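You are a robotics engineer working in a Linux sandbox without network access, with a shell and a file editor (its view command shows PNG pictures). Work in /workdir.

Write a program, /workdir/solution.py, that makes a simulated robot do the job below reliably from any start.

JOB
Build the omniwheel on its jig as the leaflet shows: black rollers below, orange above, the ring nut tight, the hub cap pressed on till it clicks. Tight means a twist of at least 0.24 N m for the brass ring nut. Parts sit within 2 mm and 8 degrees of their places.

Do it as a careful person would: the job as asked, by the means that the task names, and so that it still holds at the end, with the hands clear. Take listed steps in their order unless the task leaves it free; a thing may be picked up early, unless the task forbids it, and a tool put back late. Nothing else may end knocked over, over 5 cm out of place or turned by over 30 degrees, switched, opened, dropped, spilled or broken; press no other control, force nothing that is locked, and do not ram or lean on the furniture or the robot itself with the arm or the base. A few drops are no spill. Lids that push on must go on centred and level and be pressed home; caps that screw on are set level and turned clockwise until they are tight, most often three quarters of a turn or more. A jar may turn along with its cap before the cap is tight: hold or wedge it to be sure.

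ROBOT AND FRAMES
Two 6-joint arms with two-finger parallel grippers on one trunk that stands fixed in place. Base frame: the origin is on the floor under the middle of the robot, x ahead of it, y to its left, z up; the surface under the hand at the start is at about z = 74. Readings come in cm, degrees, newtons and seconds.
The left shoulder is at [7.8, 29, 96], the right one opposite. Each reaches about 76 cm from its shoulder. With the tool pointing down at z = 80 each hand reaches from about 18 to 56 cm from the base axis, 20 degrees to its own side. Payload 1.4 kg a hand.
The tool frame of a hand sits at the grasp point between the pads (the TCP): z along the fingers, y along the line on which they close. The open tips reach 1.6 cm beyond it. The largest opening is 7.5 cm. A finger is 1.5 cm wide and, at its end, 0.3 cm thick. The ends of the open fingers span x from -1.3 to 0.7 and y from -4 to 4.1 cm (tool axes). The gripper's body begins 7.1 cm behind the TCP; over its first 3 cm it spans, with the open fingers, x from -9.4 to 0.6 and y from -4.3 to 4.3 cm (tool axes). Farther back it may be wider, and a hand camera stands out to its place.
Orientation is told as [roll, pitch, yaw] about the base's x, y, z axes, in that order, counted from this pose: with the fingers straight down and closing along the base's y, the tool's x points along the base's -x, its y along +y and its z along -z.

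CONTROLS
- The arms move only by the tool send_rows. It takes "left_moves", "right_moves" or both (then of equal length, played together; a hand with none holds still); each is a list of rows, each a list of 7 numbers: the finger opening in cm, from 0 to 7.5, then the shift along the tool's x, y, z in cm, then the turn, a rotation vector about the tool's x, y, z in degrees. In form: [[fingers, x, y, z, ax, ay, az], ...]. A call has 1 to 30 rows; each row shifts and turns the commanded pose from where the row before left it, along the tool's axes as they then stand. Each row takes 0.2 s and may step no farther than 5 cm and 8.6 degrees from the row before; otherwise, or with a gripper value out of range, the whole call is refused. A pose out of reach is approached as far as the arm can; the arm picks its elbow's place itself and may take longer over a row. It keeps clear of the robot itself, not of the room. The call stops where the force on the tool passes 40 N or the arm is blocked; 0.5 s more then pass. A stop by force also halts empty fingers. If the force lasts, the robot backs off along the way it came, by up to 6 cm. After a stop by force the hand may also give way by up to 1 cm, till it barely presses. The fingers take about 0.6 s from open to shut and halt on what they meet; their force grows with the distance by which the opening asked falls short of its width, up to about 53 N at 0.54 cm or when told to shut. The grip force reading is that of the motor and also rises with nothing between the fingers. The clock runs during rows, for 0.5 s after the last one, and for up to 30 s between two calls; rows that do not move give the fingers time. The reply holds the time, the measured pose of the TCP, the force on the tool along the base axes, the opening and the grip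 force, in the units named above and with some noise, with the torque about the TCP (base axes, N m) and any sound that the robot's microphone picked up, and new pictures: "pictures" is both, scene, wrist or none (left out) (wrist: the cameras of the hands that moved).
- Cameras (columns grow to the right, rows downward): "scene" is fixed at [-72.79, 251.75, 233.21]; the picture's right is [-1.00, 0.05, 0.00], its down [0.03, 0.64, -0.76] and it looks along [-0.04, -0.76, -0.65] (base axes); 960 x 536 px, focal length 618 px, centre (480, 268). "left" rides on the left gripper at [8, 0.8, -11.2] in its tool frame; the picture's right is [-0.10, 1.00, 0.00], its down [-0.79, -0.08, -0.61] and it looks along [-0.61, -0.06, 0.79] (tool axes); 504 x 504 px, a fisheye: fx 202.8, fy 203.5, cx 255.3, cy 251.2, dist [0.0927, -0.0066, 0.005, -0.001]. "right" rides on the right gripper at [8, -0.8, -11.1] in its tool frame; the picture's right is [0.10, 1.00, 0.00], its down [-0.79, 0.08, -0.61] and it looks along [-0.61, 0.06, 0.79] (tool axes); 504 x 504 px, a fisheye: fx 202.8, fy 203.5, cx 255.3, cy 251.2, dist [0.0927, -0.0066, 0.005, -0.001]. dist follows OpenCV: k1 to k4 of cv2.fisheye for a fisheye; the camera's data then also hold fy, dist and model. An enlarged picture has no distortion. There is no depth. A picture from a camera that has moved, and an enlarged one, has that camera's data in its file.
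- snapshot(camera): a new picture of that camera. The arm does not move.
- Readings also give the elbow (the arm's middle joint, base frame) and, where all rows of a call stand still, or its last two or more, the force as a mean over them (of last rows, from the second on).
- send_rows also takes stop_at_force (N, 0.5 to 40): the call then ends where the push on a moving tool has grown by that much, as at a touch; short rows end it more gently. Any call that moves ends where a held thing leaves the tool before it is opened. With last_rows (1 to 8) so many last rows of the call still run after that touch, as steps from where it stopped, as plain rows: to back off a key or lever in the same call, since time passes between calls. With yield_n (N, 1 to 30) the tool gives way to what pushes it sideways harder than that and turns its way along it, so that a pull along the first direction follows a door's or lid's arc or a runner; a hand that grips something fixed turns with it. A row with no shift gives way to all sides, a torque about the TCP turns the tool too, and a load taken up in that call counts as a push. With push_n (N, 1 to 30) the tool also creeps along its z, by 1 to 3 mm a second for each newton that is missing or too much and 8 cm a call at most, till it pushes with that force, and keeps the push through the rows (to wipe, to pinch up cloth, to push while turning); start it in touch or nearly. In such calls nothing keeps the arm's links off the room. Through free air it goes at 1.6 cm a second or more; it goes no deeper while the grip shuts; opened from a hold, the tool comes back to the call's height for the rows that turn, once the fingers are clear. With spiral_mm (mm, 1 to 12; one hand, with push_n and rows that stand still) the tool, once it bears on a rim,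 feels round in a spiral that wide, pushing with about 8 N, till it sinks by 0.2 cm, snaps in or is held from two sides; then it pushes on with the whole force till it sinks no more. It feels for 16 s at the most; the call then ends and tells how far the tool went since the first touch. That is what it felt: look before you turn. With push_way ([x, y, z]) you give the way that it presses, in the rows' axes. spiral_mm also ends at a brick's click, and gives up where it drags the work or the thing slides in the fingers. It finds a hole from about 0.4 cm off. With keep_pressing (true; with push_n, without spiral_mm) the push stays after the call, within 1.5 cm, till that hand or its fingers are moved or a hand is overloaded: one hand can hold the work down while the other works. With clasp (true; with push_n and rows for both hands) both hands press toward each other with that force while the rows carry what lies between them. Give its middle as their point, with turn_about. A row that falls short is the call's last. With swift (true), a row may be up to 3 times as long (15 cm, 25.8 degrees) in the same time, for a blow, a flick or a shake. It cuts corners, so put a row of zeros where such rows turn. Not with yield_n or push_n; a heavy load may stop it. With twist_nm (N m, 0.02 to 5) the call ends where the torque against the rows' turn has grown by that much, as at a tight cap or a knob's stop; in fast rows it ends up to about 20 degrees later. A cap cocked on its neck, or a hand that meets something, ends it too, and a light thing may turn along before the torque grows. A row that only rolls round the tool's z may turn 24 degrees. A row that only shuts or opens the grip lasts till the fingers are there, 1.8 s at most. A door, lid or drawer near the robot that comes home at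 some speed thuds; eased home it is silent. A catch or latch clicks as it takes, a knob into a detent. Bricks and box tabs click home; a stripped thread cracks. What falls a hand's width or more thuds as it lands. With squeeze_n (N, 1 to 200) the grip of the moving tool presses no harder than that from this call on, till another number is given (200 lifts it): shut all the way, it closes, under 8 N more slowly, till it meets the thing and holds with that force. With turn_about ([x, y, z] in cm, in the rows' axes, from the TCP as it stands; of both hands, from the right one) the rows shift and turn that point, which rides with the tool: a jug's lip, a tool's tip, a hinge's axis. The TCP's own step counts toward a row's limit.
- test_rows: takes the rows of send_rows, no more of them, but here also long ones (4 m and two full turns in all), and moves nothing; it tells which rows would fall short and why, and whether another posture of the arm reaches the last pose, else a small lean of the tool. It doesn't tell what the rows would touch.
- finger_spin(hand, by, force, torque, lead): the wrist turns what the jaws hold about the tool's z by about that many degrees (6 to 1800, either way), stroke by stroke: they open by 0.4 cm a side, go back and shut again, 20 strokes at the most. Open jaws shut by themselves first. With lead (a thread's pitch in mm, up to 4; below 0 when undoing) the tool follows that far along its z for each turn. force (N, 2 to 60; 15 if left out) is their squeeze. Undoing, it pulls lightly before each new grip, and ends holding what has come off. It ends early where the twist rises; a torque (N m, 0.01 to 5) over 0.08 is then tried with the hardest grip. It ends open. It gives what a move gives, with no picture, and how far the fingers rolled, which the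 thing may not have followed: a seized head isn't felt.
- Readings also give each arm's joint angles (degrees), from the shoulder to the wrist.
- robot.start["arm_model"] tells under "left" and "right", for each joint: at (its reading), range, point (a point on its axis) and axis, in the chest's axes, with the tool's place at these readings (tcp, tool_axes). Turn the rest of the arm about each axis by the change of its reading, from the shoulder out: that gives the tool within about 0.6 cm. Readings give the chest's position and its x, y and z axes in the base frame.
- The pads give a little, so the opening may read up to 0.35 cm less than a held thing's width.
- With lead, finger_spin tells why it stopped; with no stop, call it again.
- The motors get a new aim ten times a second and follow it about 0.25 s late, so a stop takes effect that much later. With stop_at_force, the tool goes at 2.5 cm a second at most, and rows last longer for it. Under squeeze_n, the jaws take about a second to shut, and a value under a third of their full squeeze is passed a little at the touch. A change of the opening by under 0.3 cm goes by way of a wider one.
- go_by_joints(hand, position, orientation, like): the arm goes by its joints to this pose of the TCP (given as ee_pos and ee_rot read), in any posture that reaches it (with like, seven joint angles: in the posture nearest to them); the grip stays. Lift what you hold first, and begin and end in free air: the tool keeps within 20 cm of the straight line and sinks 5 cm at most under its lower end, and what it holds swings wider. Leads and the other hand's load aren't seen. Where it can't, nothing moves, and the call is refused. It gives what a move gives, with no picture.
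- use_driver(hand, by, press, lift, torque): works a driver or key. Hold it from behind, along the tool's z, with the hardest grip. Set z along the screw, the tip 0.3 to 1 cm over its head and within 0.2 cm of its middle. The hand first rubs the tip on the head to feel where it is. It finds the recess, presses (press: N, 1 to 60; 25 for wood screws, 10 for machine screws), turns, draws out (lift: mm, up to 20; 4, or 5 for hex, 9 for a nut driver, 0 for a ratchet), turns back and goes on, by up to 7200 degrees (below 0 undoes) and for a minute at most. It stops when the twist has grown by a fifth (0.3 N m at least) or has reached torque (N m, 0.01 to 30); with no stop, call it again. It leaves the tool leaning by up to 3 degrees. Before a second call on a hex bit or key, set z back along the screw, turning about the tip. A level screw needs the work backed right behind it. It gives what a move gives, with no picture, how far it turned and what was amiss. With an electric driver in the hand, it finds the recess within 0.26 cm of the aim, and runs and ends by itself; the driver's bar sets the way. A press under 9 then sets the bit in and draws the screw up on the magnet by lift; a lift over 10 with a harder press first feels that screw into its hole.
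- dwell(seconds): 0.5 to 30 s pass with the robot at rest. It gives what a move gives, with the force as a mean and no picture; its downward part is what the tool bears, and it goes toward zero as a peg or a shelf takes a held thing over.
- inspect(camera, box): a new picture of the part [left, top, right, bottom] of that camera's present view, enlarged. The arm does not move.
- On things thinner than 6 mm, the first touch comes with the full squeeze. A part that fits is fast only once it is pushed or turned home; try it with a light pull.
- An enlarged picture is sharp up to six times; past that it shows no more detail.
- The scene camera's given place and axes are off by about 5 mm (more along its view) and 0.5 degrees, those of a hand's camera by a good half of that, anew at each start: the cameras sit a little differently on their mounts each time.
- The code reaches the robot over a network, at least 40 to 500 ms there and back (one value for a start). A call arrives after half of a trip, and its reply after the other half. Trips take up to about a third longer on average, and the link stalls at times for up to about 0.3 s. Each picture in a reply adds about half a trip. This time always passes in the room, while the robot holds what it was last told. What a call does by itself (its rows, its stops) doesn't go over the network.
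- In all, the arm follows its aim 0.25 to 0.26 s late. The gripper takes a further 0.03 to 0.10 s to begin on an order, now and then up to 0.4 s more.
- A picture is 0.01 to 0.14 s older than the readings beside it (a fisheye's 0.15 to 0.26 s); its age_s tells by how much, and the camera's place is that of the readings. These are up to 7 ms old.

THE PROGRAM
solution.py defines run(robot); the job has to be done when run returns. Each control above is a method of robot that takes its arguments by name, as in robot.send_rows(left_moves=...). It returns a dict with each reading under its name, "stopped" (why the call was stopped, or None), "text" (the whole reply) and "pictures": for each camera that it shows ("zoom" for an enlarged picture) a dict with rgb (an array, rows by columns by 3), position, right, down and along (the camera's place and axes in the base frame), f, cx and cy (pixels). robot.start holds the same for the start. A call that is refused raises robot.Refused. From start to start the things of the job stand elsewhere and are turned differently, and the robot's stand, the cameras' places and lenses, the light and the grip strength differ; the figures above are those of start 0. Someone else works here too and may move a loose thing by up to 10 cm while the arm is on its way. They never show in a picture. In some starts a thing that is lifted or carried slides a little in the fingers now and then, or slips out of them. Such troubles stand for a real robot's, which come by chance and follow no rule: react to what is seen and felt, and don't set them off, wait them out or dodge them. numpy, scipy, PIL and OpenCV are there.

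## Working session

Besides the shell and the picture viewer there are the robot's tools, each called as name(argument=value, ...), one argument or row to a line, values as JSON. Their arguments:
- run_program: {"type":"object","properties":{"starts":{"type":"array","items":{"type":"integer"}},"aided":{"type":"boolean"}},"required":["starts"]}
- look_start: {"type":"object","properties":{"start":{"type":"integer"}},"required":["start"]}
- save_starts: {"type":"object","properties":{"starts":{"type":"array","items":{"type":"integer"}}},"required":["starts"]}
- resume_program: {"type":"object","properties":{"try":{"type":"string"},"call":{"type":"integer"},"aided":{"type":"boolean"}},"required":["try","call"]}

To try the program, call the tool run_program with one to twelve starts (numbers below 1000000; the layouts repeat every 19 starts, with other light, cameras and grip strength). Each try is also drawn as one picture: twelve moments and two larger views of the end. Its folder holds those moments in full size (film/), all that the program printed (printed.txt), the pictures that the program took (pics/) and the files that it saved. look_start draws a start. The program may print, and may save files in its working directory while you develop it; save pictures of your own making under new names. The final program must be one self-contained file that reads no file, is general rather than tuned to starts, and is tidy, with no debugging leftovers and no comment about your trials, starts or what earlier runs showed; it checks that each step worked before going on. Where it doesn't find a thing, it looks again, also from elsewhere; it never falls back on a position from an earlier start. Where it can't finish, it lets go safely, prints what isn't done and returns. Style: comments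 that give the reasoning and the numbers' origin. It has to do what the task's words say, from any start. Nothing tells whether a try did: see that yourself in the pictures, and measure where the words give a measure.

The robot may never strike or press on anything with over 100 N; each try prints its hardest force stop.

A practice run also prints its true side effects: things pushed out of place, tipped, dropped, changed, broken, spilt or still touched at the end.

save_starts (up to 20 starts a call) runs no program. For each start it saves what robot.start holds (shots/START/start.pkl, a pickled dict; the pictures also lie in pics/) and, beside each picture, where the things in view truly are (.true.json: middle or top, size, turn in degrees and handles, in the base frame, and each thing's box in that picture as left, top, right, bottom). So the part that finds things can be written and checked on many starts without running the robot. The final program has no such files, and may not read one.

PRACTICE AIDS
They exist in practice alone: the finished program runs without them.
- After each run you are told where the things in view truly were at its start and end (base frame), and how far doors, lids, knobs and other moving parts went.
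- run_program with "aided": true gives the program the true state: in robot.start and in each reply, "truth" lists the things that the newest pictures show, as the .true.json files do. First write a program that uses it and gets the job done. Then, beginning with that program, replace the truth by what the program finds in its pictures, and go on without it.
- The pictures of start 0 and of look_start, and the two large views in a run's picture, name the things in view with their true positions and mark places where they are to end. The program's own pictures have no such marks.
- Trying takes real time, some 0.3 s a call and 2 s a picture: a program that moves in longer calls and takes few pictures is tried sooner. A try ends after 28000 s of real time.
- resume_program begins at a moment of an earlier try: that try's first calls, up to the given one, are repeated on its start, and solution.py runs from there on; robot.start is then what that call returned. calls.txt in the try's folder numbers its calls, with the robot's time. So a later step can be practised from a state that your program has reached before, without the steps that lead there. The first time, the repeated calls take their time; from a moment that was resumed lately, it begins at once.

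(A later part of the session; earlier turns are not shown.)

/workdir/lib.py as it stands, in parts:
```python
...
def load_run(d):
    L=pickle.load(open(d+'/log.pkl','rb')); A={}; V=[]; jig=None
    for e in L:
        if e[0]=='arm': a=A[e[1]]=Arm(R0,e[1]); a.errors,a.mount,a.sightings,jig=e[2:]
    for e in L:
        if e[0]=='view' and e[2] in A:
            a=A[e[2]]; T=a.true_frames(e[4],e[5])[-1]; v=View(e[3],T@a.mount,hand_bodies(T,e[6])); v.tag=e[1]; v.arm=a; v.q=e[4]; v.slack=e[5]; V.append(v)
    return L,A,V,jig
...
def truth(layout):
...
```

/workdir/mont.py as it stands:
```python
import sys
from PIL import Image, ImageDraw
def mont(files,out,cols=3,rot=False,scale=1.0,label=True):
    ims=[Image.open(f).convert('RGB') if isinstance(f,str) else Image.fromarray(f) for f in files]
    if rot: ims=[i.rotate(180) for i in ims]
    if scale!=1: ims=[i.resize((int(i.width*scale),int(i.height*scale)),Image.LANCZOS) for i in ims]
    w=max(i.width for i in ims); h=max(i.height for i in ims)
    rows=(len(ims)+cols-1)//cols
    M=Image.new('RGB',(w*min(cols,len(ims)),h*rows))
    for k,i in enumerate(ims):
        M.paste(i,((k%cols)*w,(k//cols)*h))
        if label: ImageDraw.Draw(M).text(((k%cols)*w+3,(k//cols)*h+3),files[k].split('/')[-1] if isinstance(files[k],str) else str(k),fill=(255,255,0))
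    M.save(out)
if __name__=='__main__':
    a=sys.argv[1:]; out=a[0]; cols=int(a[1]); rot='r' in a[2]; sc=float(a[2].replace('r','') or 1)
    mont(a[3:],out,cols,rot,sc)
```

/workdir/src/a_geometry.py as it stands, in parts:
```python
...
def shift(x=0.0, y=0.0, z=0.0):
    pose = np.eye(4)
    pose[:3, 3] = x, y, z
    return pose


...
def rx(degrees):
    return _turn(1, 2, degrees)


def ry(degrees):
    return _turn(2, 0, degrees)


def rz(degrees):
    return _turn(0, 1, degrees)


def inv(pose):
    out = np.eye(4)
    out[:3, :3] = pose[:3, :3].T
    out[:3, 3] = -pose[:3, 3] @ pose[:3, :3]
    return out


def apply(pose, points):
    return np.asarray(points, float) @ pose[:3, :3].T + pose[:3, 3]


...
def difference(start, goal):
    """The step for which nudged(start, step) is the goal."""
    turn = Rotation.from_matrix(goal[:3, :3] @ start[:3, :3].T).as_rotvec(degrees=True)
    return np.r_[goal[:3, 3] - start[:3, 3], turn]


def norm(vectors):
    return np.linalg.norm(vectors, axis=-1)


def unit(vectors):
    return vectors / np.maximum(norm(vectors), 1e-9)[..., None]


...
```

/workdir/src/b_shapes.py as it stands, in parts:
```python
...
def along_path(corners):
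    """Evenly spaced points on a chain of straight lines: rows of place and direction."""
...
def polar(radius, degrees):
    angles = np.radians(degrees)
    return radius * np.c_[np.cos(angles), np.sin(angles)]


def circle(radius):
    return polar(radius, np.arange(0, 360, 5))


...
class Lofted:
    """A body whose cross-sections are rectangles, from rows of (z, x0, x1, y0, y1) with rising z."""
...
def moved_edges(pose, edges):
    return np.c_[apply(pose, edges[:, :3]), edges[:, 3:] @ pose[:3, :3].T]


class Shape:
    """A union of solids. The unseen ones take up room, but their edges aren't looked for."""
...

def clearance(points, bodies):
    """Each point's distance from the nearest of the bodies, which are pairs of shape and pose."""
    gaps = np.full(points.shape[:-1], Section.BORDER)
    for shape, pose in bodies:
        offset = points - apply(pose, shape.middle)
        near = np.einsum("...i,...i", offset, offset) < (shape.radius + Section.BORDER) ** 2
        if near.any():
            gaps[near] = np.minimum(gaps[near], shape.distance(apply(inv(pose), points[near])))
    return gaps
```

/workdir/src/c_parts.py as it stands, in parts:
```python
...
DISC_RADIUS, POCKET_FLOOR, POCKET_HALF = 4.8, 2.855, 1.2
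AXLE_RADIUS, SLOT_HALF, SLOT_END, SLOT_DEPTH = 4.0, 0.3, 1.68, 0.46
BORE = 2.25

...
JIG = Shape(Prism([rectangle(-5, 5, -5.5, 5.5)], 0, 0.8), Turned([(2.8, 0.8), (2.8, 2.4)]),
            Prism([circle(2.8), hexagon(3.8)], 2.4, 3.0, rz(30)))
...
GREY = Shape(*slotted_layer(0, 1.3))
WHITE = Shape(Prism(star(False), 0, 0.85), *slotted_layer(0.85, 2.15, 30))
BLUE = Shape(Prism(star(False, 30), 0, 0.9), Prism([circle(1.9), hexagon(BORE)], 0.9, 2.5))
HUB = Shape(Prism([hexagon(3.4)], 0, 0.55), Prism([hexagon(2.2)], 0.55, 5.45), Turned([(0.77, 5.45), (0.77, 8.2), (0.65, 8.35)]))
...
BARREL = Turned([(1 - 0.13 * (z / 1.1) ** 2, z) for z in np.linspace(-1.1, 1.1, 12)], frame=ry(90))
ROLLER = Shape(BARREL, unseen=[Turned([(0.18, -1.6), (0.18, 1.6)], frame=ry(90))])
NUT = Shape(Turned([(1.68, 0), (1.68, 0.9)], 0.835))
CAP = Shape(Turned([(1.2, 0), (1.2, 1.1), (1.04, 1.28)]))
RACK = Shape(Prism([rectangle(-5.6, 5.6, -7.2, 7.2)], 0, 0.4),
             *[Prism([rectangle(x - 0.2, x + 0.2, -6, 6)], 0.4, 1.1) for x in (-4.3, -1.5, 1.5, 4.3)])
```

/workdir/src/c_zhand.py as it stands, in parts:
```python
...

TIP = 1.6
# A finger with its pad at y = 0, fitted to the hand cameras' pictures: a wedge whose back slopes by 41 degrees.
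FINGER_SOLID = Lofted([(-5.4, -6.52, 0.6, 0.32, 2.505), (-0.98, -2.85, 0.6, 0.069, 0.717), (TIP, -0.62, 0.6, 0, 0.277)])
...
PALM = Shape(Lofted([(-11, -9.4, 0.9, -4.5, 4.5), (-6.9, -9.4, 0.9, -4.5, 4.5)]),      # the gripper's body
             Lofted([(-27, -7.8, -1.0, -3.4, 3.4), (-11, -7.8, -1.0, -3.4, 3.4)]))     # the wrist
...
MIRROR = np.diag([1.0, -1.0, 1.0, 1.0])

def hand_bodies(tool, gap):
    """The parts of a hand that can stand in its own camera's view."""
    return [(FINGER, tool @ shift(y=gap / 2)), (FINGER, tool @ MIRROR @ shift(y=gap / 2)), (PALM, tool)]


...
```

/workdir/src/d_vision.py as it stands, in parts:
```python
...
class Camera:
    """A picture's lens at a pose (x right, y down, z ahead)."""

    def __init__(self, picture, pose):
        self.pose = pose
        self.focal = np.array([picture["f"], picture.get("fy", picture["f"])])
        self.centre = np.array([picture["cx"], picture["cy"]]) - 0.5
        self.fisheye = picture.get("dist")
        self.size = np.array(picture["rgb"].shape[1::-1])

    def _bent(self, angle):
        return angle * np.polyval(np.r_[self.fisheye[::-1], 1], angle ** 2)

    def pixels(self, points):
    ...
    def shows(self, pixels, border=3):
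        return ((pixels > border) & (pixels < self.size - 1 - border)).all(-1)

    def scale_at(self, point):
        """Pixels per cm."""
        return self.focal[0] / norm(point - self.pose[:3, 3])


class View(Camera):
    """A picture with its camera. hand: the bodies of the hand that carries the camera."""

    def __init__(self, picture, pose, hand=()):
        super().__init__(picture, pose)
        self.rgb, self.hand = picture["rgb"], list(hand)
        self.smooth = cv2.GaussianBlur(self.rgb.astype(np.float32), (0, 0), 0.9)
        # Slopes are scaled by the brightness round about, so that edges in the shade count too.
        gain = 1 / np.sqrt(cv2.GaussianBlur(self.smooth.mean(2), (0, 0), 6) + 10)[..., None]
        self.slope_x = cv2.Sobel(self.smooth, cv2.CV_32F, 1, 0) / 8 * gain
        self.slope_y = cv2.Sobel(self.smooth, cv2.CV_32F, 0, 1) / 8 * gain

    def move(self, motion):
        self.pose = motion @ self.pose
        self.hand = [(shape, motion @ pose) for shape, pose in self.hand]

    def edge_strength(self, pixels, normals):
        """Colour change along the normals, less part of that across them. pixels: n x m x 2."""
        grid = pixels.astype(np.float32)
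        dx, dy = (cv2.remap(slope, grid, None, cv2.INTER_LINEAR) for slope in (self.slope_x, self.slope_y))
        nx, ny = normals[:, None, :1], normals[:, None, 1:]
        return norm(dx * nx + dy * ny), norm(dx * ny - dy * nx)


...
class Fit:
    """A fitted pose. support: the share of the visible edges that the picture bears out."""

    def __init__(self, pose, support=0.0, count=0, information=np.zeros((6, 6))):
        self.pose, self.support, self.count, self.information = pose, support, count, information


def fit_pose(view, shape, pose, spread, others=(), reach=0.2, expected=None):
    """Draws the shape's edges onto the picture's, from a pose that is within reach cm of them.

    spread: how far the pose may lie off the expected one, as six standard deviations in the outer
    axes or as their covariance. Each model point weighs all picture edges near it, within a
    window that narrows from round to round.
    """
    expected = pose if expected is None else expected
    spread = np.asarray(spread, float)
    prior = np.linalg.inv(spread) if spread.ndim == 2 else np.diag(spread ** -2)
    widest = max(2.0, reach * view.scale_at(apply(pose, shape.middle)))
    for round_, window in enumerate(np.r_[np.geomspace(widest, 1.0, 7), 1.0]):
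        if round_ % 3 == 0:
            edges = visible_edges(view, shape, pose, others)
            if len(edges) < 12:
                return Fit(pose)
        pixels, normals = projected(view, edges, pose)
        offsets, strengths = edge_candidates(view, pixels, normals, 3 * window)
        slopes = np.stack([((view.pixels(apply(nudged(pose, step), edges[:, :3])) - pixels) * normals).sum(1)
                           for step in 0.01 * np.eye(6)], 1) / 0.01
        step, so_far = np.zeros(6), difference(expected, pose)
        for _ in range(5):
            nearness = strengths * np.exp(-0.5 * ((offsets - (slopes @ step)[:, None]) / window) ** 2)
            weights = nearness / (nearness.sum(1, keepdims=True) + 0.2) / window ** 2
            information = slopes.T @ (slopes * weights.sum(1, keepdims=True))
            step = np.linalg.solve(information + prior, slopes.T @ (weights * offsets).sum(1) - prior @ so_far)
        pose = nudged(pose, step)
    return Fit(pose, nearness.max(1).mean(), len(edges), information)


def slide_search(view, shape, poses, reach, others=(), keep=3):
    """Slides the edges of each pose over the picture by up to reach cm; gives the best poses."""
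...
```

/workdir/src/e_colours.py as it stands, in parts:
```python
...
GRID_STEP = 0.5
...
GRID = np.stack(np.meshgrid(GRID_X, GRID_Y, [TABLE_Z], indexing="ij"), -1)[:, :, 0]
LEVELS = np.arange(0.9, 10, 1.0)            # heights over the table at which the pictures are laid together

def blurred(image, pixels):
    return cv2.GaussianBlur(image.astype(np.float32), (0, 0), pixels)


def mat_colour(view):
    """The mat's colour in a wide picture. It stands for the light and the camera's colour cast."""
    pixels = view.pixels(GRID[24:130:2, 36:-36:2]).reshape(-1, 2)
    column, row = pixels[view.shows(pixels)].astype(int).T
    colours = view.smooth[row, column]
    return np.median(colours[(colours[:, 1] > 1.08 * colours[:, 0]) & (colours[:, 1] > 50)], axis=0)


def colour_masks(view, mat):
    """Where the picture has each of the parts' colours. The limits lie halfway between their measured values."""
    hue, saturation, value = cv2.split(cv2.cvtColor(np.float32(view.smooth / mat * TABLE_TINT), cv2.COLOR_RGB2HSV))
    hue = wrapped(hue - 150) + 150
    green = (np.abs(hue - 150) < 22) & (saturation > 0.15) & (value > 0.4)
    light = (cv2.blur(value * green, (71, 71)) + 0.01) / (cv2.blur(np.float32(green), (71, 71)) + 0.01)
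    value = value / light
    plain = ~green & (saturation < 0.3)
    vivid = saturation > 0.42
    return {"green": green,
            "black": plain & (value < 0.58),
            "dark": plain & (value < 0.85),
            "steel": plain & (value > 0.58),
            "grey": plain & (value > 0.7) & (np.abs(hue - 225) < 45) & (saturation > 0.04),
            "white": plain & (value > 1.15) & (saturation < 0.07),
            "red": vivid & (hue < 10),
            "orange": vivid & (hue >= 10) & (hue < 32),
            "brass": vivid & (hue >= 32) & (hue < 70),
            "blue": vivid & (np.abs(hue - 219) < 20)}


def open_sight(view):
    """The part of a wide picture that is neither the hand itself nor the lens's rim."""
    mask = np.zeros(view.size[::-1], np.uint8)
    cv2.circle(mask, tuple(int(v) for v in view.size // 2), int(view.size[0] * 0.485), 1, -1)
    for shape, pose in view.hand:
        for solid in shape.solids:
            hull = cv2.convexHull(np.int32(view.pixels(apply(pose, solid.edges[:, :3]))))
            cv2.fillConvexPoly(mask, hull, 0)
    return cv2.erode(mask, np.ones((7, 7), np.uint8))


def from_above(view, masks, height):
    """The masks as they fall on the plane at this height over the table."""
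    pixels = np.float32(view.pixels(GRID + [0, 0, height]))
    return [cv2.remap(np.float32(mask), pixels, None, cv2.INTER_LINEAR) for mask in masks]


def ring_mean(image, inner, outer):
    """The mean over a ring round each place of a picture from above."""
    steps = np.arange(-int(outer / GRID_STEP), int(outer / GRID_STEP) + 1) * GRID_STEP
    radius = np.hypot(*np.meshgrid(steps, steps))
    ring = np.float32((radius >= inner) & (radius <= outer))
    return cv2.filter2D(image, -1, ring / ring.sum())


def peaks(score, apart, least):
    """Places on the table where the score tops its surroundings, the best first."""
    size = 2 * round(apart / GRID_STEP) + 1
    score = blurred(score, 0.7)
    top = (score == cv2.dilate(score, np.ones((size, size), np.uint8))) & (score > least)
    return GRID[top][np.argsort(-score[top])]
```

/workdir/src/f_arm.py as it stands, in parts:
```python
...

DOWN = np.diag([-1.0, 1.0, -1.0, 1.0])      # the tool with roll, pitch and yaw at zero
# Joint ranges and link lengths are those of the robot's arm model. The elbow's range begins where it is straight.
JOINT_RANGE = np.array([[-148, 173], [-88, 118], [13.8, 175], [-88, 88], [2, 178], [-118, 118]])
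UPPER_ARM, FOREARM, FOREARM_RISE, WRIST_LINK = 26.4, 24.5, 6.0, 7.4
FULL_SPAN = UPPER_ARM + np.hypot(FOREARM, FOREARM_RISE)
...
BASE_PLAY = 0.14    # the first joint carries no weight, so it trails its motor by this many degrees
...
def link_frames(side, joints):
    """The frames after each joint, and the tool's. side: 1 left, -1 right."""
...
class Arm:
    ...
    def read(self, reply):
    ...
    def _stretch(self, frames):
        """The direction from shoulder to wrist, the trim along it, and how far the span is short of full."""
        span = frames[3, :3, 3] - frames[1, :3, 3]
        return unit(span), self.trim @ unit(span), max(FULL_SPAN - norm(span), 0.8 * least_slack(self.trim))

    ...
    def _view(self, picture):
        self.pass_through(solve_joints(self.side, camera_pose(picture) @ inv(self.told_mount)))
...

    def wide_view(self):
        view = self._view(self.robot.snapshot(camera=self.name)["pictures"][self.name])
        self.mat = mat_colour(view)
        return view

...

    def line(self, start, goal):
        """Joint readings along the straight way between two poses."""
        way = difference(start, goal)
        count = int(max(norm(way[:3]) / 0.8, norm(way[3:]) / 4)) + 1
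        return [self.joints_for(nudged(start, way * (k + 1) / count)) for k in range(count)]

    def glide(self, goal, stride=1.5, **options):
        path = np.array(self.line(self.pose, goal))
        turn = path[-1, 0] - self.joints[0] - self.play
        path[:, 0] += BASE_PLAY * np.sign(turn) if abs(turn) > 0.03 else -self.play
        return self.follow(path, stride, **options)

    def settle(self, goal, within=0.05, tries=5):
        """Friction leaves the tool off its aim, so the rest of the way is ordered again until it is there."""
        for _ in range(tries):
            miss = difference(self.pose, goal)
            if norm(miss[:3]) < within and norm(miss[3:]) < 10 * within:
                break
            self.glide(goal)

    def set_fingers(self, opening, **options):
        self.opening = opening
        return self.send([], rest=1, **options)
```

View /workdir/my/o.png

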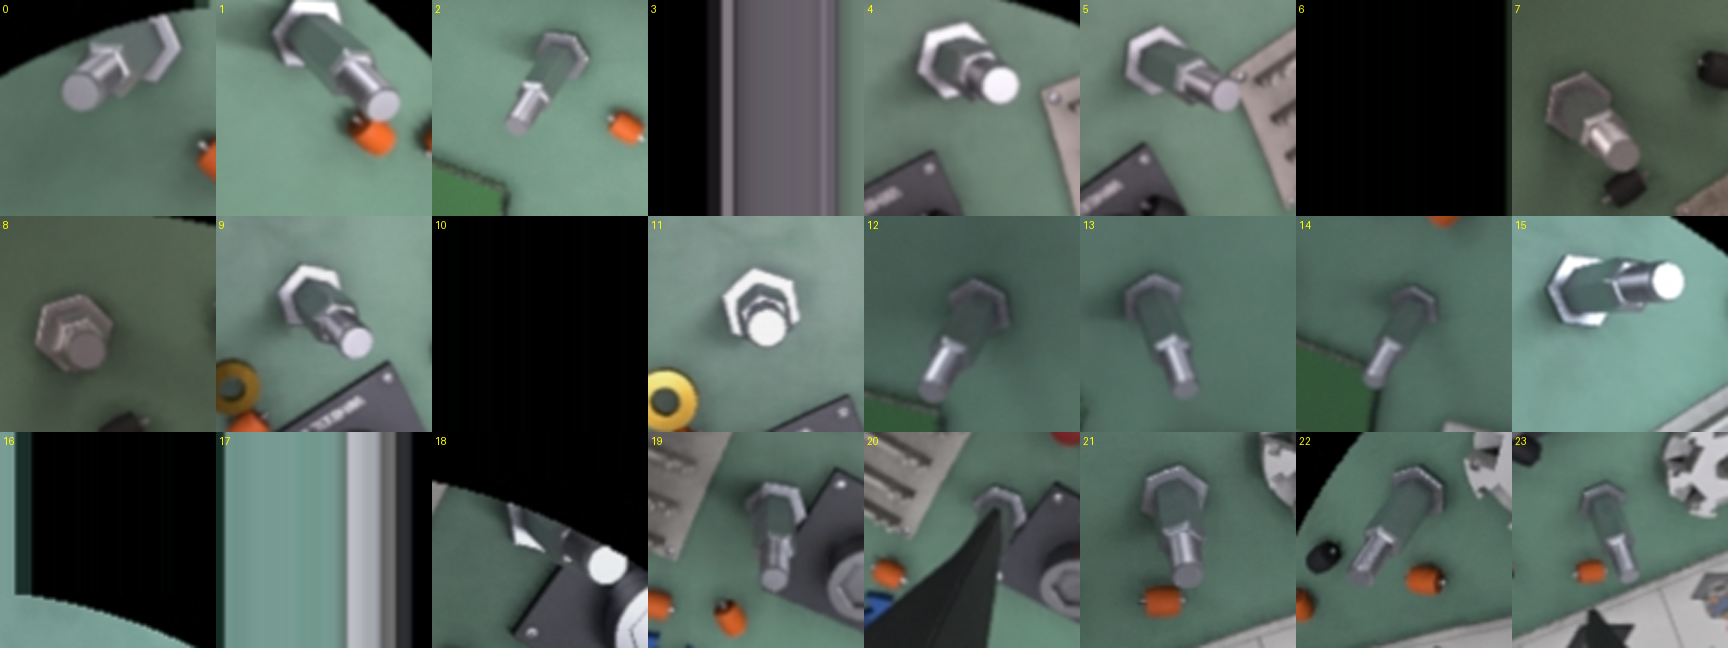

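```bash
cd /workdir && cat > t24.py <<'EOF'
from lib import *
K={'black barrel roller':('black',[(1.1,.8,2.2)],(0,.8,2)),'orange barrel roller':('orange',[(1.1,.8,2.2)],(0,.8,2)),'brass ring nut':('brass',[(.8,1.6,2.6)],(0,.8)),
'red hub cap':('red',[(1,.9,2.2)],(0,.8)),'wheel hub':('plain',[(7.6,.6,2.2),(6.2,.6,2.6),(.5,1.8,3)],(0,)),'grey lower disc':('steel',[(1.2,4.5,5.8)],(0,)),'white middle disc':('white',[(2,4.5,6)],(0,)),
'blue top disc':('blue',[(.9,4.5,5.8)],(0,)),'rack':('steel',[(.5,5.5,8.5)],(0,))}
def likely(G,colour,spots,bases):
    S=[]
    for base in bases:
        score=1
        for h,i,o in spots:
            a,b=np.sum([from_above(v,[m[colour]*s,s],base+h) for v,m,s in G],0); sh=a/(b+.5)
            score=np.minimum(score,ring_mean(sh,0,i)-ring_mean(sh,o,o+1))
        S.append(score)
    return np.max(S,0)
for d in sorted(glob.glob('runs/00[89]_*')):
    try: L,A,V,jig=load_run(d)
    except Exception as e: continue
    W=[v for v in V if v.fisheye is not None]
    if len(W)<8: continue
    lay=int(d.split('start')[1])%19; G=[]
    for v in W: m=colour_masks(v,mat_colour(v)); m['plain']=m['dark']|m['steel']; G.append((v,m,open_sight(v)))
    T=truth(lay); print('==',lay,len(W),jig[:2,3])
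    for n,k in K.items():
        S=likely(G,*k); P=peaks(S,k[1][0][2]*.75,.1); S=blurred(S,.7); o=''
        for p in P[:9 if 'roller' in n else 4]:
            near=min(T,key=lambda t:norm(t[1][:2]-p[:2])); ok=norm(near[1][:2]-p[:2])<3.2
            o+=' %.2f%s'%(S[int((p[0]-10)*2),int((p[1]+62)*2)],'*' if ok and near[0][:5]==n[:5] else '(%d,%d%s)'%(p[0],p[1],near[0][:3] if ok else ''))
        print('  ',n[:5],sum(t[0][:5]==n[:5] for t in T),o)
EOF
python t24.py
```

```text
== 10 10 [47.49 10.66]
   black 6  0.82* 0.80* 0.78* 0.77* 0.75* 0.73* 0.67(79,10) 0.66(53,-37) 0.61(79,8)
   orang 6  0.91* 0.89* 0.86* 0.83* 0.83* 0.82* 0.63(50,45) 0.35(80,-10) 0.35(80,-4)
   brass 0  0.69(43,3)
   red h 0  0.79(36,-18) 0.15(85,-10) 0.14(80,-7) 0.12(91,6)
   wheel 1  0.57* 0.33(52,-38) 0.25(30,4whi) 0.24(44,-14)
   grey  1  0.76(28,5whi) 0.64* 0.46(46,-11) 0.45(47,13)
   white 1  0.59* 0.53(80,1) 0.44(79,14) 0.34(81,-14)
   blue  1  0.78* 0.39(62,58) 0.30(78,59)
   rack 0  0.85(46,-8) 0.81(48,29) 0.68(27,5whi) 0.67(47,11)
== 11 10 [46.66 10.71]
   black 6  0.64* 0.63* 0.58* 0.58* 0.55(45,43) 0.54* 0.53* 0.49(55,-37) 0.46(10,57)
   orang 6  0.65* 0.64* 0.63* 0.62* 0.60* 0.56* 0.56(46,44) 0.22(75,-14) 0.22(75,-9)
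   brass 0  0.54(49,-24) 0.14(48,51)
   red h 0  0.61(67,6) 0.12(88,4) 0.12(74,-12) 0.10(87,11)
   wheel 1  0.45* 0.22(42,35) 0.22(55,-36) 0.19(12,10)
   grey  1  0.64(59,20whi) 0.48* 0.39(46,9) 0.37(43,26)
   white 1  0.39(76,-3) 0.37* 0.34(76,10) 0.31(76,-18)
   blue  1  0.53* 0.33(74,61) 0.28(57,59) 0.10(50,37)
   rack 0  0.69(45,30) 0.64(47,-8) 0.59(60,20whi) 0.53(46,10)
== 12 10 [53.24  3.61]
   black 6  0.77* 0.76* 0.60* 0.59* 0.58* 0.54* 0.51(63,-48) 0.51(23,-62) 0.48(20,-45)
   orang 5  0.69* 0.67(45,-2) 0.65* 0.63* 0.63* 0.59* 0.49(53,36) 0.18(47,-20) 0.17(56,45)
   brass 1  0.54* 0.15(44,-9)
   red h 0  0.71(39,-5) 0.13(91,-9) 0.11(48,-2)
   wheel 1  0.64* 0.22(61,-46) 0.20(82,21) 0.18(63,17)
   grey  1  0.60* 0.58(67,15whi) 0.45(18,-1) 0.44(91,-41)
   white 1  0.45(85,-3) 0.42* 0.40(18,0) 0.36(17,43)
   blue  1  0.59* 0.29(63,52) 0.22(80,53) 0.16(81,61)
   rack 0  0.68(53,-15) 0.66(52,22) 0.59(68,15whi) 0.54(71,33gre)
== 13 10 [47.78 10.21]
   black 6  0.79* 0.78* 0.77* 0.77* 0.75* 0.75* 0.65(54,-38) 0.63(78,4) 0.59(78,2)
   orang 6  0.87* 0.86* 0.85* 0.85* 0.83* 0.80* 0.64(50,44) 0.36(50,51) 0.30(79,-10)
   brass 0  0.47(38,7ora)
   red h 0  0.83(57,-18) 0.17(91,9) 0.12(91,2) 0.11(79,-13)
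   wheel 1  0.50* 0.31(54,-39) 0.24(45,35) 0.24(77,20)
   grey  1  0.80(59,16whi) 0.65* 0.47(47,13) 0.45(47,-5)
   white 1  0.52* 0.49(79,-4) 0.43(77,9) 0.33(81,-19)
   blue  1  0.75* 0.39(61,57) 0.28(76,59)
   rack 0  0.81(48,29) 0.79(47,-8) 0.70(60,16whi) 0.61(47,10)
== 14 10 [48.03  9.1 ]
   black 6  0.80* 0.79* 0.77* 0.75* 0.75* 0.64(77,6) 0.63(58,-38) 0.63* 0.56(77,3)
   orang 6  0.90* 0.87* 0.86* 0.85* 0.81* 0.81* 0.58(47,43) 0.37(78,-14) 0.32(78,-8)
   brass 0  0.70(54,-29)
   red h 0  0.83(34,-7) 0.16(78,-11) 0.13(89,11) 0.13(83,-14)
   wheel 1  0.57* 0.30(58,-40) 0.23(78,-17) 0.23(76,21)
   grey  1  0.77(65,14whi) 0.68* 0.48(47,24) 0.46(47,12)
   white 1  0.57* 0.50(78,-3) 0.43(76,10) 0.35(79,-18)
   blue  1  0.78* 0.39(57,57) 0.30(73,59)
   rack 0  0.85(48,-10) 0.77(47,28) 0.69(65,14whi) 0.67(48,9)
== 15 10 [46.55  5.59]
   black 6  0.78* 0.75* 0.75* 0.70* 0.67(78,8) 0.67* 0.63* 0.62(54,-42) 0.56(77,4)
   orang 6  0.83* 0.78* 0.77* 0.77* 0.75* 0.72* 0.57(48,40) 0.47(48,45) 0.38(75,-11)
   brass 0  0.38(25,-1ora)
   red h 0  0.82(48,-27) 0.12(91,-4) 0.12(80,-11) 0.11(84,-16)
   wheel 1  0.40* 0.28(53,-42) 0.25(77,-17) 0.20(29,31bla)
   grey  1  0.77(64,19whi) 0.61* 0.46(46,27) 0.45(46,21)
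   white 1  0.52* 0.49(77,-1) 0.42(79,12) 0.37(76,-15)
   blue  1  0.73* 0.41(59,53) 0.28(74,54)
   rack 0  0.82(46,-13) 0.80(47,24) 0.77(65,20whi) 0.65(47,5)
== 16 10 [46.87  1.06]
   black 6  0.67* 0.62* 0.61* 0.61* 0.60* 0.60(56,-45) 0.58* 0.58(76,11) 0.51(59,-51)
   orang 5  0.79* 0.73* 0.69* 0.65* 0.64* 0.59(55,-5) 0.42(45,33) 0.29(47,39) 0.26(78,-3)
   brass 1  0.55*
   red h 0  0.68(38,-6) 0.17(79,-7) 0.14(43,-8) 0.12(85,-9)
   wheel 1  0.26* 0.24(58,-47) 0.20(43,-12) 0.19(82,-13)
   grey  1  0.66(63,15whi) 0.54(59,29) 0.43(47,23) 0.43(47,3)
   white 1  0.50(62,15) 0.47(78,2) 0.44(75,16) 0.30(79,-12)
   blue  1  0.63* 0.42(56,50) 0.24(71,52) 0.15(75,61)
   rack 0  0.73(48,-18) 0.71(46,20) 0.67(63,15whi) 0.49(47,1)
== 3 10 [47.31  9.38]
   black 6  0.83* 0.73* 0.73* 0.73* 0.71* 0.66(56,-38) 0.63(74,9) 0.60* 0.59(74,7)
   orang 6  0.87* 0.87* 0.85* 0.85* 0.83* 0.82* 0.57(47,43) 0.41(74,-5) 0.36(75,-10)
   brass 1  0.71*
   red h 1  0.82* 0.13(79,-10) 0.11(86,9) 0.10(86,16)
   wheel 1  0.49* 0.32(57,-40) 0.25(76,-15) 0.22(45,-15)
   grey  1  0.76(60,22whi) 0.67* 0.51(46,11) 0.46(46,24)
   white 1  0.56* 0.49(75,0) 0.44(73,14) 0.34(76,-14)
   blue  1  0.66* 0.39(57,57) 0.31(73,59)
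   rack 0  0.84(48,-9) 0.81(46,28) 0.72(61,23whi) 0.59(47,10)
```

```bash
cd /workdir && cat > src/c_zkinds.py <<'EOF'


# ---------------------------------------------------------------- how each kind of thing is found, held and fitted

PAD_OUTLINE = along_path(np.array([[0.6, 0, -1], [0.6, 0, TIP], [-0.62, 0, TIP], [-2.85, 0, -1]]))[:, :3]


class Grip:
    """A way to hold a part: the tool's pose in the part's frame, and the width between the pads."""

    def __init__(self, tool, width, cost=0.0):
        self.tool, self.width, self.cost = tool, width, cost


def pitched_grips(point, yaws, depth, width, cost=0.0, pitches=(-30, -15, 0, 10, 20, 28, 35, 42, 48, 53)):
    """Grips with a level closing line and the fingertips sunk by depth below the point, evenly on both sides of it."""
    grips = []
    for pitch in pitches:
        turn = ry(-pitch) @ DOWN
        ahead, _, up = apply(turn, PAD_OUTLINE).T
        sunk = ahead[up < up.min() + depth]
        tool = shift(-(sunk.min() + sunk.max()) / 2, 0, -up.min() - depth) @ turn
        grips += [Grip(shift(*point) @ rz(yaw) @ tool, width, cost) for yaw in yaws]
    return grips


def yaws(step, span=360):
    return np.array([rz(yaw) for yaw in np.arange(0, span, step)])


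class Look:
    """One way a thing may lie. spots: (height, radius of its colour, radius at which that colour has ended);
    poses: the turns to try in a close picture; floors: the heights of what it may lie on."""

    def __init__(self, spots, poses, floors=(0,)):
        self.spots, self.poses, self.floors = spots, poses, floors


class Kind:
    """turns: those that leave the part as it is. seats: its places in the frame of its holder, the part that takes it.
    mouth, entry: how far over its seat the close fit begins, and where it is clear of the work altogether."""

    def __init__(self, name, shape, colour, looks, count=1, turns=None, grips=(), holder=None, seats=(), mouth=0.0, entry=0.0):
        self.name, self.shape, self.colour, self.looks, self.count = name, shape, colour, looks, count
        self.turns, self.grips, self.holder, self.seats, self.mouth, self.entry = turns, grips, holder, seats, mouth, entry


SHAFT_TOP, STUD_TOP, SOCKET_DEPTH = 5.7, 8.4, 0.6
ONLY_TO_FETCH = 30      # the cost of a grip that is good for moving a part, but not for fitting it


def disc_kind(name, shape, colour, face, grips, tooth, height):
    """A disc whose seat is at this height on the hub. Pinching its nearest tooth reaches 4.6 cm farther."""
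    by_tooth = pitched_grips((*polar(4.6, [tooth])[0], face), [tooth + 180], min(face - 0.25, 1), 2.57, ONLY_TO_FETCH, (35, 42, 48))
    return Kind(name, shape, colour, [Look([(face, 4.5, 5.8)], yaws(6, 60))], 1, yaws(60), grips + by_tooth,
                WHEEL_HUB, [shift(z=height)], SHAFT_TOP - height, STUD_TOP - height)


def roller_kind(colour, holder, face, turned):
    """A roller is held round its barrel or by the ends of its pins. The fingers can't enter the disc, so
    they take it by their very tips, which lets its barrel into the pocket before they open."""
    grips = pitched_grips((0, 0, 0), [0], 0.55, 2.0) + [Grip(rz(90) @ DOWN @ shift(-0.1, 0, 0.4 - TIP), 3.2)]
    turns = np.array([rz(flip) @ rx(roll) for flip in (0, 180) for roll in range(-60, 61, 6)])
    seats = [turn @ rz(turned) @ shift(AXLE_RADIUS, 0, face - SLOT_DEPTH + PIN_RADIUS) @ rz(90) for turn in yaws(60)]
    look = Look([(1.1, 0.8, 2.2)], shift(z=1) @ yaws(12, 180), (0, 0.8, 2))
    return Kind(colour + " roller", ROLLER, colour, [look], 6, turns, grips, holder, seats, 1.2, 1.6)


FIXED_JIG = Kind("jig", JIG, "dark", [Look([(0.9, 5, 7.5)], yaws(6, 180))])
FIXED_RACK = Kind("rack", RACK, "steel", [Look([(0.5, 5.5, 8.5)], yaws(4, 180))], 2)
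WHEEL_HUB = Kind("hub", HUB, "plain", [Look([(7.6, 0.6, 2.2), (6.2, 0.6, 2.6), (0.5, 1.8, 3)], yaws(10, 60), (0, 0.8))],
                 1, yaws(60), pitched_grips((0, 0, 5.3), [90], 1.8, 2.2), FIXED_JIG,
                 [shift(z=3.0 - SOCKET_DEPTH) @ rz(30)], SOCKET_DEPTH, SOCKET_DEPTH)
GREY_DISC = disc_kind("grey disc", GREY, "grey", 1.3, pitched_grips((0, 0, 1.3), [90], 0.95, 2 * POCKET_FLOOR), 30, 0.55)
WHITE_DISC = disc_kind("white disc", WHITE, "white", 2.15, pitched_grips((0, 0, 2.15), [0], 0.95, 2 * POCKET_FLOOR), 0, 1.85)
BLUE_DISC = disc_kind("blue disc", BLUE, "blue", 0.9, pitched_grips((0, 0, 2.5), [0, 20, 40], 1.2, 3.8), 0, 4.0)
BLACK_ROLLER = roller_kind("black", GREY_DISC, 1.3, 0)
ORANGE_ROLLER = roller_kind("orange", WHITE_DISC, 2.15, 30)
RING_NUT = Kind("ring nut", NUT, "brass", [Look([(0.8, 1.6, 2.6)], yaws(360), (0, 0.8, 2))], 1, yaws(10),
                pitched_grips((0, 0, 0.9), [0], 0.68, 3.36), WHEEL_HUB, [shift(z=6.5)], 1.9, 1.9)
HUB_CAP = Kind("hub cap", CAP, "red", [Look([(1, 0.9, 2.2)], yaws(360), (0, 0.8, 2))], 1, yaws(10),
               pitched_grips((0, 0, 1.28), [0], 0.9, 2.4), WHEEL_HUB, [shift(z=7.45)], 0.95, 0.95)
LEAFLET = [WHEEL_HUB, GREY_DISC, BLACK_ROLLER, WHITE_DISC, ORANGE_ROLLER, BLUE_DISC, RING_NUT, HUB_CAP]
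# Large things are looked for first, since they hide and carry the small ones.
SEARCH_ORDER = [FIXED_RACK, WHITE_DISC, GREY_DISC, BLUE_DISC, WHEEL_HUB, RING_NUT, HUB_CAP, ORANGE_ROLLER, BLACK_ROLLER]
EOF
python - <<'EOF'
def sub(f,a,b,n=1):
    s=open(f).read(); assert a in s,(f,a); open(f,'w').write(s.replace(a,b) if n==0 else s.replace(a,b,n))
sub('src/c_parts.py','BORE = 2.25','BORE, PIN_RADIUS = 2.25, 0.18')
sub('src/c_parts.py','[(0.18, -1.6), (0.18, 1.6)]','[(PIN_RADIUS, -1.6), (PIN_RADIUS, 1.6)]')
sub('src/f_arm.py','DOWN = np.diag([-1.0, 1.0, -1.0, 1.0])      # the tool with roll, pitch and yaw at zero\n','')
sub('src/c_zhand.py','TIP = 1.6\n','DOWN = np.diag([-1.0, 1.0, -1.0, 1.0])      # the tool with roll, pitch and yaw at zero\nTIP = 1.6\n')
sub('src/b_shapes.py','def clearance(points','''class Group:
    """Bodies that are fitted to a picture as one shape."""

    def __init__(self, bodies):
        self.bodies = bodies
        middles = np.array([apply(pose, shape.middle) for shape, pose in bodies])
        self.middle = middles.mean(0)
        self.radius = max(norm(middles - self.middle) + [shape.radius for shape, _ in bodies])

    def distance(self, points):
        return clearance(points, self.bodies)

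    def edges_from(self, eye):
        return np.vstack([moved_edges(pose, shape.edges_from(apply(inv(pose), eye))) for shape, pose in self.bodies])


def clearance(points''')
# vision
sub('src/d_vision.py','''    """A picture's lens at a pose (x right, y down, z ahead)."""

    def __init__(self, picture, pose):
        self.pose = pose
''','''    """A picture's lens at a pose (x right, y down, z ahead). hand: the bodies of the hand that carries it."""

    def __init__(self, picture, pose, hand=()):
        self.pose, self.hand = pose, list(hand)
''')
sub('src/d_vision.py','''    """A picture with its camera. hand: the bodies of the hand that carries the camera."""''','''    """A picture with its camera."""''')
sub('src/d_vision.py','''        super().__init__(picture, pose)
        self.rgb, self.hand = picture["rgb"], list(hand)
''','''        super().__init__(picture, pose, hand)
        self.rgb = picture["rgb"]
''')
sub('src/d_vision.py','''    def scale_at(self''','''    def facing(self, centre, offsets):
        """Points at these offsets from the centre, in the plane that faces the camera."""
        sight = unit(centre - self.pose[:3, 3])
        across = unit(np.cross(sight, self.pose[:3, 1]))
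        return centre + offsets @ [across, np.cross(sight, across)]

    def scale_at(self''')
sub('src/d_vision.py','''    def __init__(self, pose, support=0.0, count=0, information=np.zeros((6, 6))):
        self.pose, self.support, self.count, self.information = pose, support, count, information
''','''    def __init__(self, pose, covariance, support=0.0):
        self.pose, self.covariance, self.support = pose, covariance, support
''')
sub('src/d_vision.py','''    prior = np.linalg.inv(spread) if spread.ndim == 2 else np.diag(spread ** -2)
''','''    covariance = spread if spread.ndim == 2 else np.diag(spread ** 2)
    prior = np.linalg.inv(covariance)
''')
sub('src/d_vision.py','return Fit(pose)','return Fit(pose, covariance)')
sub('src/d_vision.py','''            weights = nearness / (nearness.sum(1, keepdims=True) + 0.2) / window ** 2
''','''            # Neighbouring points err alike, so all of them together count as some thirty measurements.
            weights = nearness / (nearness.sum(1, keepdims=True) + 0.2) / window ** 2 * 30 / max(len(edges), 100)
''')
sub('src/d_vision.py','return Fit(pose, nearness.max(1).mean(), len(edges), information)','return Fit(pose, np.linalg.inv(information + prior), nearness.max(1).mean())')
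open('src/d_vision.py','a').write('''

def best_fit(view, shape, poses, spread, reach, others=()):
    """The best supported fit that is within reach cm of one of the poses."""
    starts = slide_search(view, shape, poses, reach, others) or poses[:1]
    return max((fit_pose(view, shape, start, spread, others, 0.25) for start in starts), key=lambda fit: fit.support)


def own_pixels(view, shape, pose, others=()):
    """Rows and columns of a sample of the pixels that would show this body."""
    middle, eye = apply(pose, shape.middle), view.pose[:3, 3]
    plane = view.facing(middle, shape.radius * np.mgrid[-1:1:22j, -1:1:22j].reshape(2, -1).T)
    sight = plane[:, None] + unit(plane - eye)[:, None] * np.arange(-shape.radius - 8, shape.radius, 0.25)[:, None]
    inside = clearance(sight, [(shape, pose)]) < -0.05
    hidden = np.cumsum(clearance(sight, [*view.hand, *others]) < 0, axis=1) > 0
    pixels = view.pixels(plane[(inside & ~hidden).any(1)])
    return tuple(np.round(pixels[view.shows(pixels)]).astype(int).T[::-1])
''')
sub('src/e_colours.py','''    return {"green": green,
''','''    white = plain & (value > 1.15) & (saturation < 0.07)
    return {"green": green,
            "plain": plain,
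''')
sub('src/e_colours.py','''"grey": plain & (value > 0.7) & (np.abs(hue - 225) < 45) & (saturation > 0.04),
            "white": plain & (value > 1.15) & (saturation < 0.07),''','''"grey": plain & (value > 0.58) & ~white,
            "white": white,''')
s=open('src/e_colours.py').read(); a=s.index('def open_sight'); b=s.index('def from_above'); c=s.index('def peaks')
s=s[:a]+'''def outlines_of(camera, bodies):
    """A mask of the convex outlines of the bodies' solids."""
    mask = np.zeros(camera.size[::-1], np.uint8)
    for shape, pose in bodies:
        for solid in shape.solids:
            pixels = camera.pixels(apply(pose @ solid.frame, solid.edges[:, :3]))
            if camera.shows(pixels).any():
                cv2.fillConvexPoly(mask, cv2.convexHull(np.int32(pixels)), 1)
    return cv2.dilate(mask, np.ones((7, 7), np.uint8)) > 0


def open_sight(camera):
    """The part of a wide picture that is neither the hand itself nor the lens's rim."""
    mask = np.zeros(camera.size[::-1], np.uint8)
    cv2.circle(mask, tuple(int(v) for v in camera.size // 2), int(camera.size[0] * 0.478), 1, -1)
    return (mask > 0) & ~outlines_of(camera, camera.hand)


'''+s[b:c]+'''class Glance:
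    """A wide picture, sorted into colours."""

    def __init__(self, view):
        self.view, self.mat, self.sight = view, mat_colour(view), open_sight(view)
        self.masks = colour_masks(view, self.mat)


def likely_places(glances, colour, look, least=0.15):
    """Where a thing of this colour and look may stand, the likeliest first.

    Laid together on a plane at the right height, the pictures agree on a patch of its colour.
    """
    scores = []
    for floor in look.floors:
        score = 1.0
        for height, inner, outer in look.spots:
            hits, seen = np.sum([from_above(glance.view, [glance.masks[colour] & glance.sight, glance.sight], floor + height)
                                 for glance in glances], axis=0)
            share = hits / (seen + 0.5)
            score = np.minimum(score, ring_mean(share, 0, inner) - ring_mean(share, outer, outer + 1))
        scores.append(blurred(score, 0.7))
    score = np.max(scores, axis=0)
    size = 2 * round(0.75 * look.spots[0][2] / GRID_STEP) + 1
    top = (score == cv2.dilate(score, np.ones((size, size), np.uint8))) & (score > least) & WITHIN_REACH
    places = GRID[top] + np.outer(np.array(look.floors)[np.argmax(scores, axis=0)[top]], [0, 0, 1])
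    return places[np.argsort(-score[top])]
'''
s=s.replace('LEVELS = np','WITHIN_REACH = (np.hypot(GRID[..., 0] - 6, np.abs(GRID[..., 1]) - 30) < 79) & (np.abs(GRID[..., 1]) < 59)\nLEVELS = np')
open('src/e_colours.py','w').write(s)
s=open('src/f_arm.py').read(); a=s.index('    def wide_view'); b=s.index('    def line(self')
s=s[:a]+'''    def glance(self):
        glance = Glance(self._view(self.robot.snapshot(camera=self.name)["pictures"][self.name]))
        self.mat = glance.mat
        return glance

    @property
    def camera(self):
        tool = self.pose
        return Camera(self.lens, tool @ self.mount, hand_bodies(tool, self.gap))

    def sees(self, centre, radius, within):
        """Whether this ball is near enough, clear of the hand, and seen from well above."""
        camera = self.camera
        pixels = camera.pixels(camera.facing(centre, np.r_[circle(radius), circle(radius / 3)]))
        sight = centre - camera.pose[:3, 3]
        if norm(sight) > within or unit(sight)[2] > -0.6 or not camera.shows(pixels).all():
            return False
        return open_sight(camera)[tuple(pixels.astype(int).T[::-1])].mean() > 0.9

    def zoom(self, *balls):
        """An enlarged picture of these balls, each a centre and a radius."""
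        camera = self.camera
        pixels = camera.pixels(np.vstack([camera.facing(centre, circle(radius)) for centre, radius in balls]))
        half = np.clip(np.ptp(pixels, axis=0).max() / 2, camera.size[0] / 12, 150)     # sharp up to six times
        middle = np.clip((pixels.min(0) + pixels.max(0)) / 2, half, camera.size - half)
        box = [int(v) for v in (*(middle - half), *(middle + half))]
        return self._view(self.robot.inspect(camera=self.name, box=box)["pictures"]["zoom"])

    def find_mount(self):
        """The camera sits a little off its told place; the open fingers in its picture tell how."""
        picture = self.robot.inspect(camera=self.name, box=[140, 140, 370, 370])["pictures"]["zoom"]
        view = View(picture, self.told_mount, [(PALM, np.eye(4))])
        fit = max((fit_pose(view, OPEN_FINGERS, np.eye(4), [0.5] * 6, reach=reach) for reach in (0.25, 0.5, 0.9)),
                  key=lambda fit: fit.support)
        if fit.support > 0.55:
            self.mount = inv(fit.pose) @ self.told_mount
        return fit.support > 0.55

    # ---- moves

    def send(self, steps, **options):
        """Plays these shifts and turns with the present finger order."""
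        rows = [[float(v) for v in (self.opening, *step)] for step in steps]
        for first in range(0, len(rows), 30):
            reply = self.read(self.robot.send_rows(**{self.name + "_moves": rows[first:first + 30]}, **options))
            if reply["stopped"]:
                break
        return reply

    def _steps_along(self, postures):
        tools = [link_frames(self.side, joints)[-1] for joints in postures]
        return np.array([difference(np.eye(4), inv(a) @ b) for a, b in zip(tools, tools[1:])])

    def _paced(self, path, stride):
        """Postures along the path, one for each row."""
        fine = np.vstack([path[:1]] + [np.linspace(a, b, int(np.abs(b - a).max() / 3) + 2)[1:] for a, b in zip(path, path[1:])])
        steps = self._steps_along(fine)
        # The angle by which the elbow takes up the trim changes by 1 degree a row at most, however fast the arm goes.
        stretches = [self._stretch(link_frames(self.side, joints)) for joints in fine]
        taken_up = np.degrees([along * np.sqrt(2 / (FULL_SPAN * slack)) for _, along, slack in stretches])
        effort = np.r_[0, np.cumsum(np.max([norm(steps[:, :3]) / stride, norm(steps[:, 3:]) / 8.2, np.abs(np.diff(taken_up)) / 0.9,
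                                            np.abs(np.diff(fine, axis=0)).max(1) / 12], axis=0))]
        marks = np.linspace(0, effort[-1], int(effort[-1]) + 2)
        return np.stack([np.interp(marks, effort, column) for column in fine.T], 1)

    def follow(self, *legs, stride=3.5, **options):
        """Goes through each leg's joint readings in rows of at most stride cm, with a row of rest after each leg."""
        steps = []
        for leg in legs:
            postures = self._paced(np.array([self.joints, *leg]), stride)
            steps += [*self._steps_along(postures), np.zeros(6)]
            if abs(postures[-1, 0] - postures[0, 0]) > 1:
                self.play = -2 * BASE_PLAY * np.sign(postures[-1, 0] - postures[0, 0])
            start, self.joints = self.joints, postures[-1]
        self.joints = start
        return self.send(steps, **options)

'''+s[b:]
s=s.replace('return self.follow(path, stride, **options)','return self.follow(path, stride=stride, **options)')
a=s.index('    def settle'); b=s.index('    def set_fingers'); s=s[:a]+s[b:]
s=s.replace('return self.send([], rest=1, **options)','return self.send(np.zeros((2, 6)), **options)')
open('src/f_arm.py','w').write(s)
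sub('src/c_zhand.py','''

def hand_bodies''','''OPEN_FINGERS = Shape(*[Lofted(FINGER_SOLID.sections, side @ shift(y=7.5 / 2)) for side in (np.eye(4), MIRROR)])


def hand_bodies''')
EOF
cat > ed.py <<'EOF'
def sub(f,a,b,n=1):
    f='/workdir/src/'+f if '/' not in f else f
    s=open(f).read(); assert a in s,(f,a); open(f,'w').write(s.replace(a,b) if n==0 else s.replace(a,b,n))
def between(f,a,b,new):
    f='/workdir/src/'+f if '/' not in f else f
    s=open(f).read(); i=s.index(a); j=s.index(b,i+1) if b else len(s); open(f,'w').write(s[:i]+new+s[j:])
EOF
```

```text
(no output)
```

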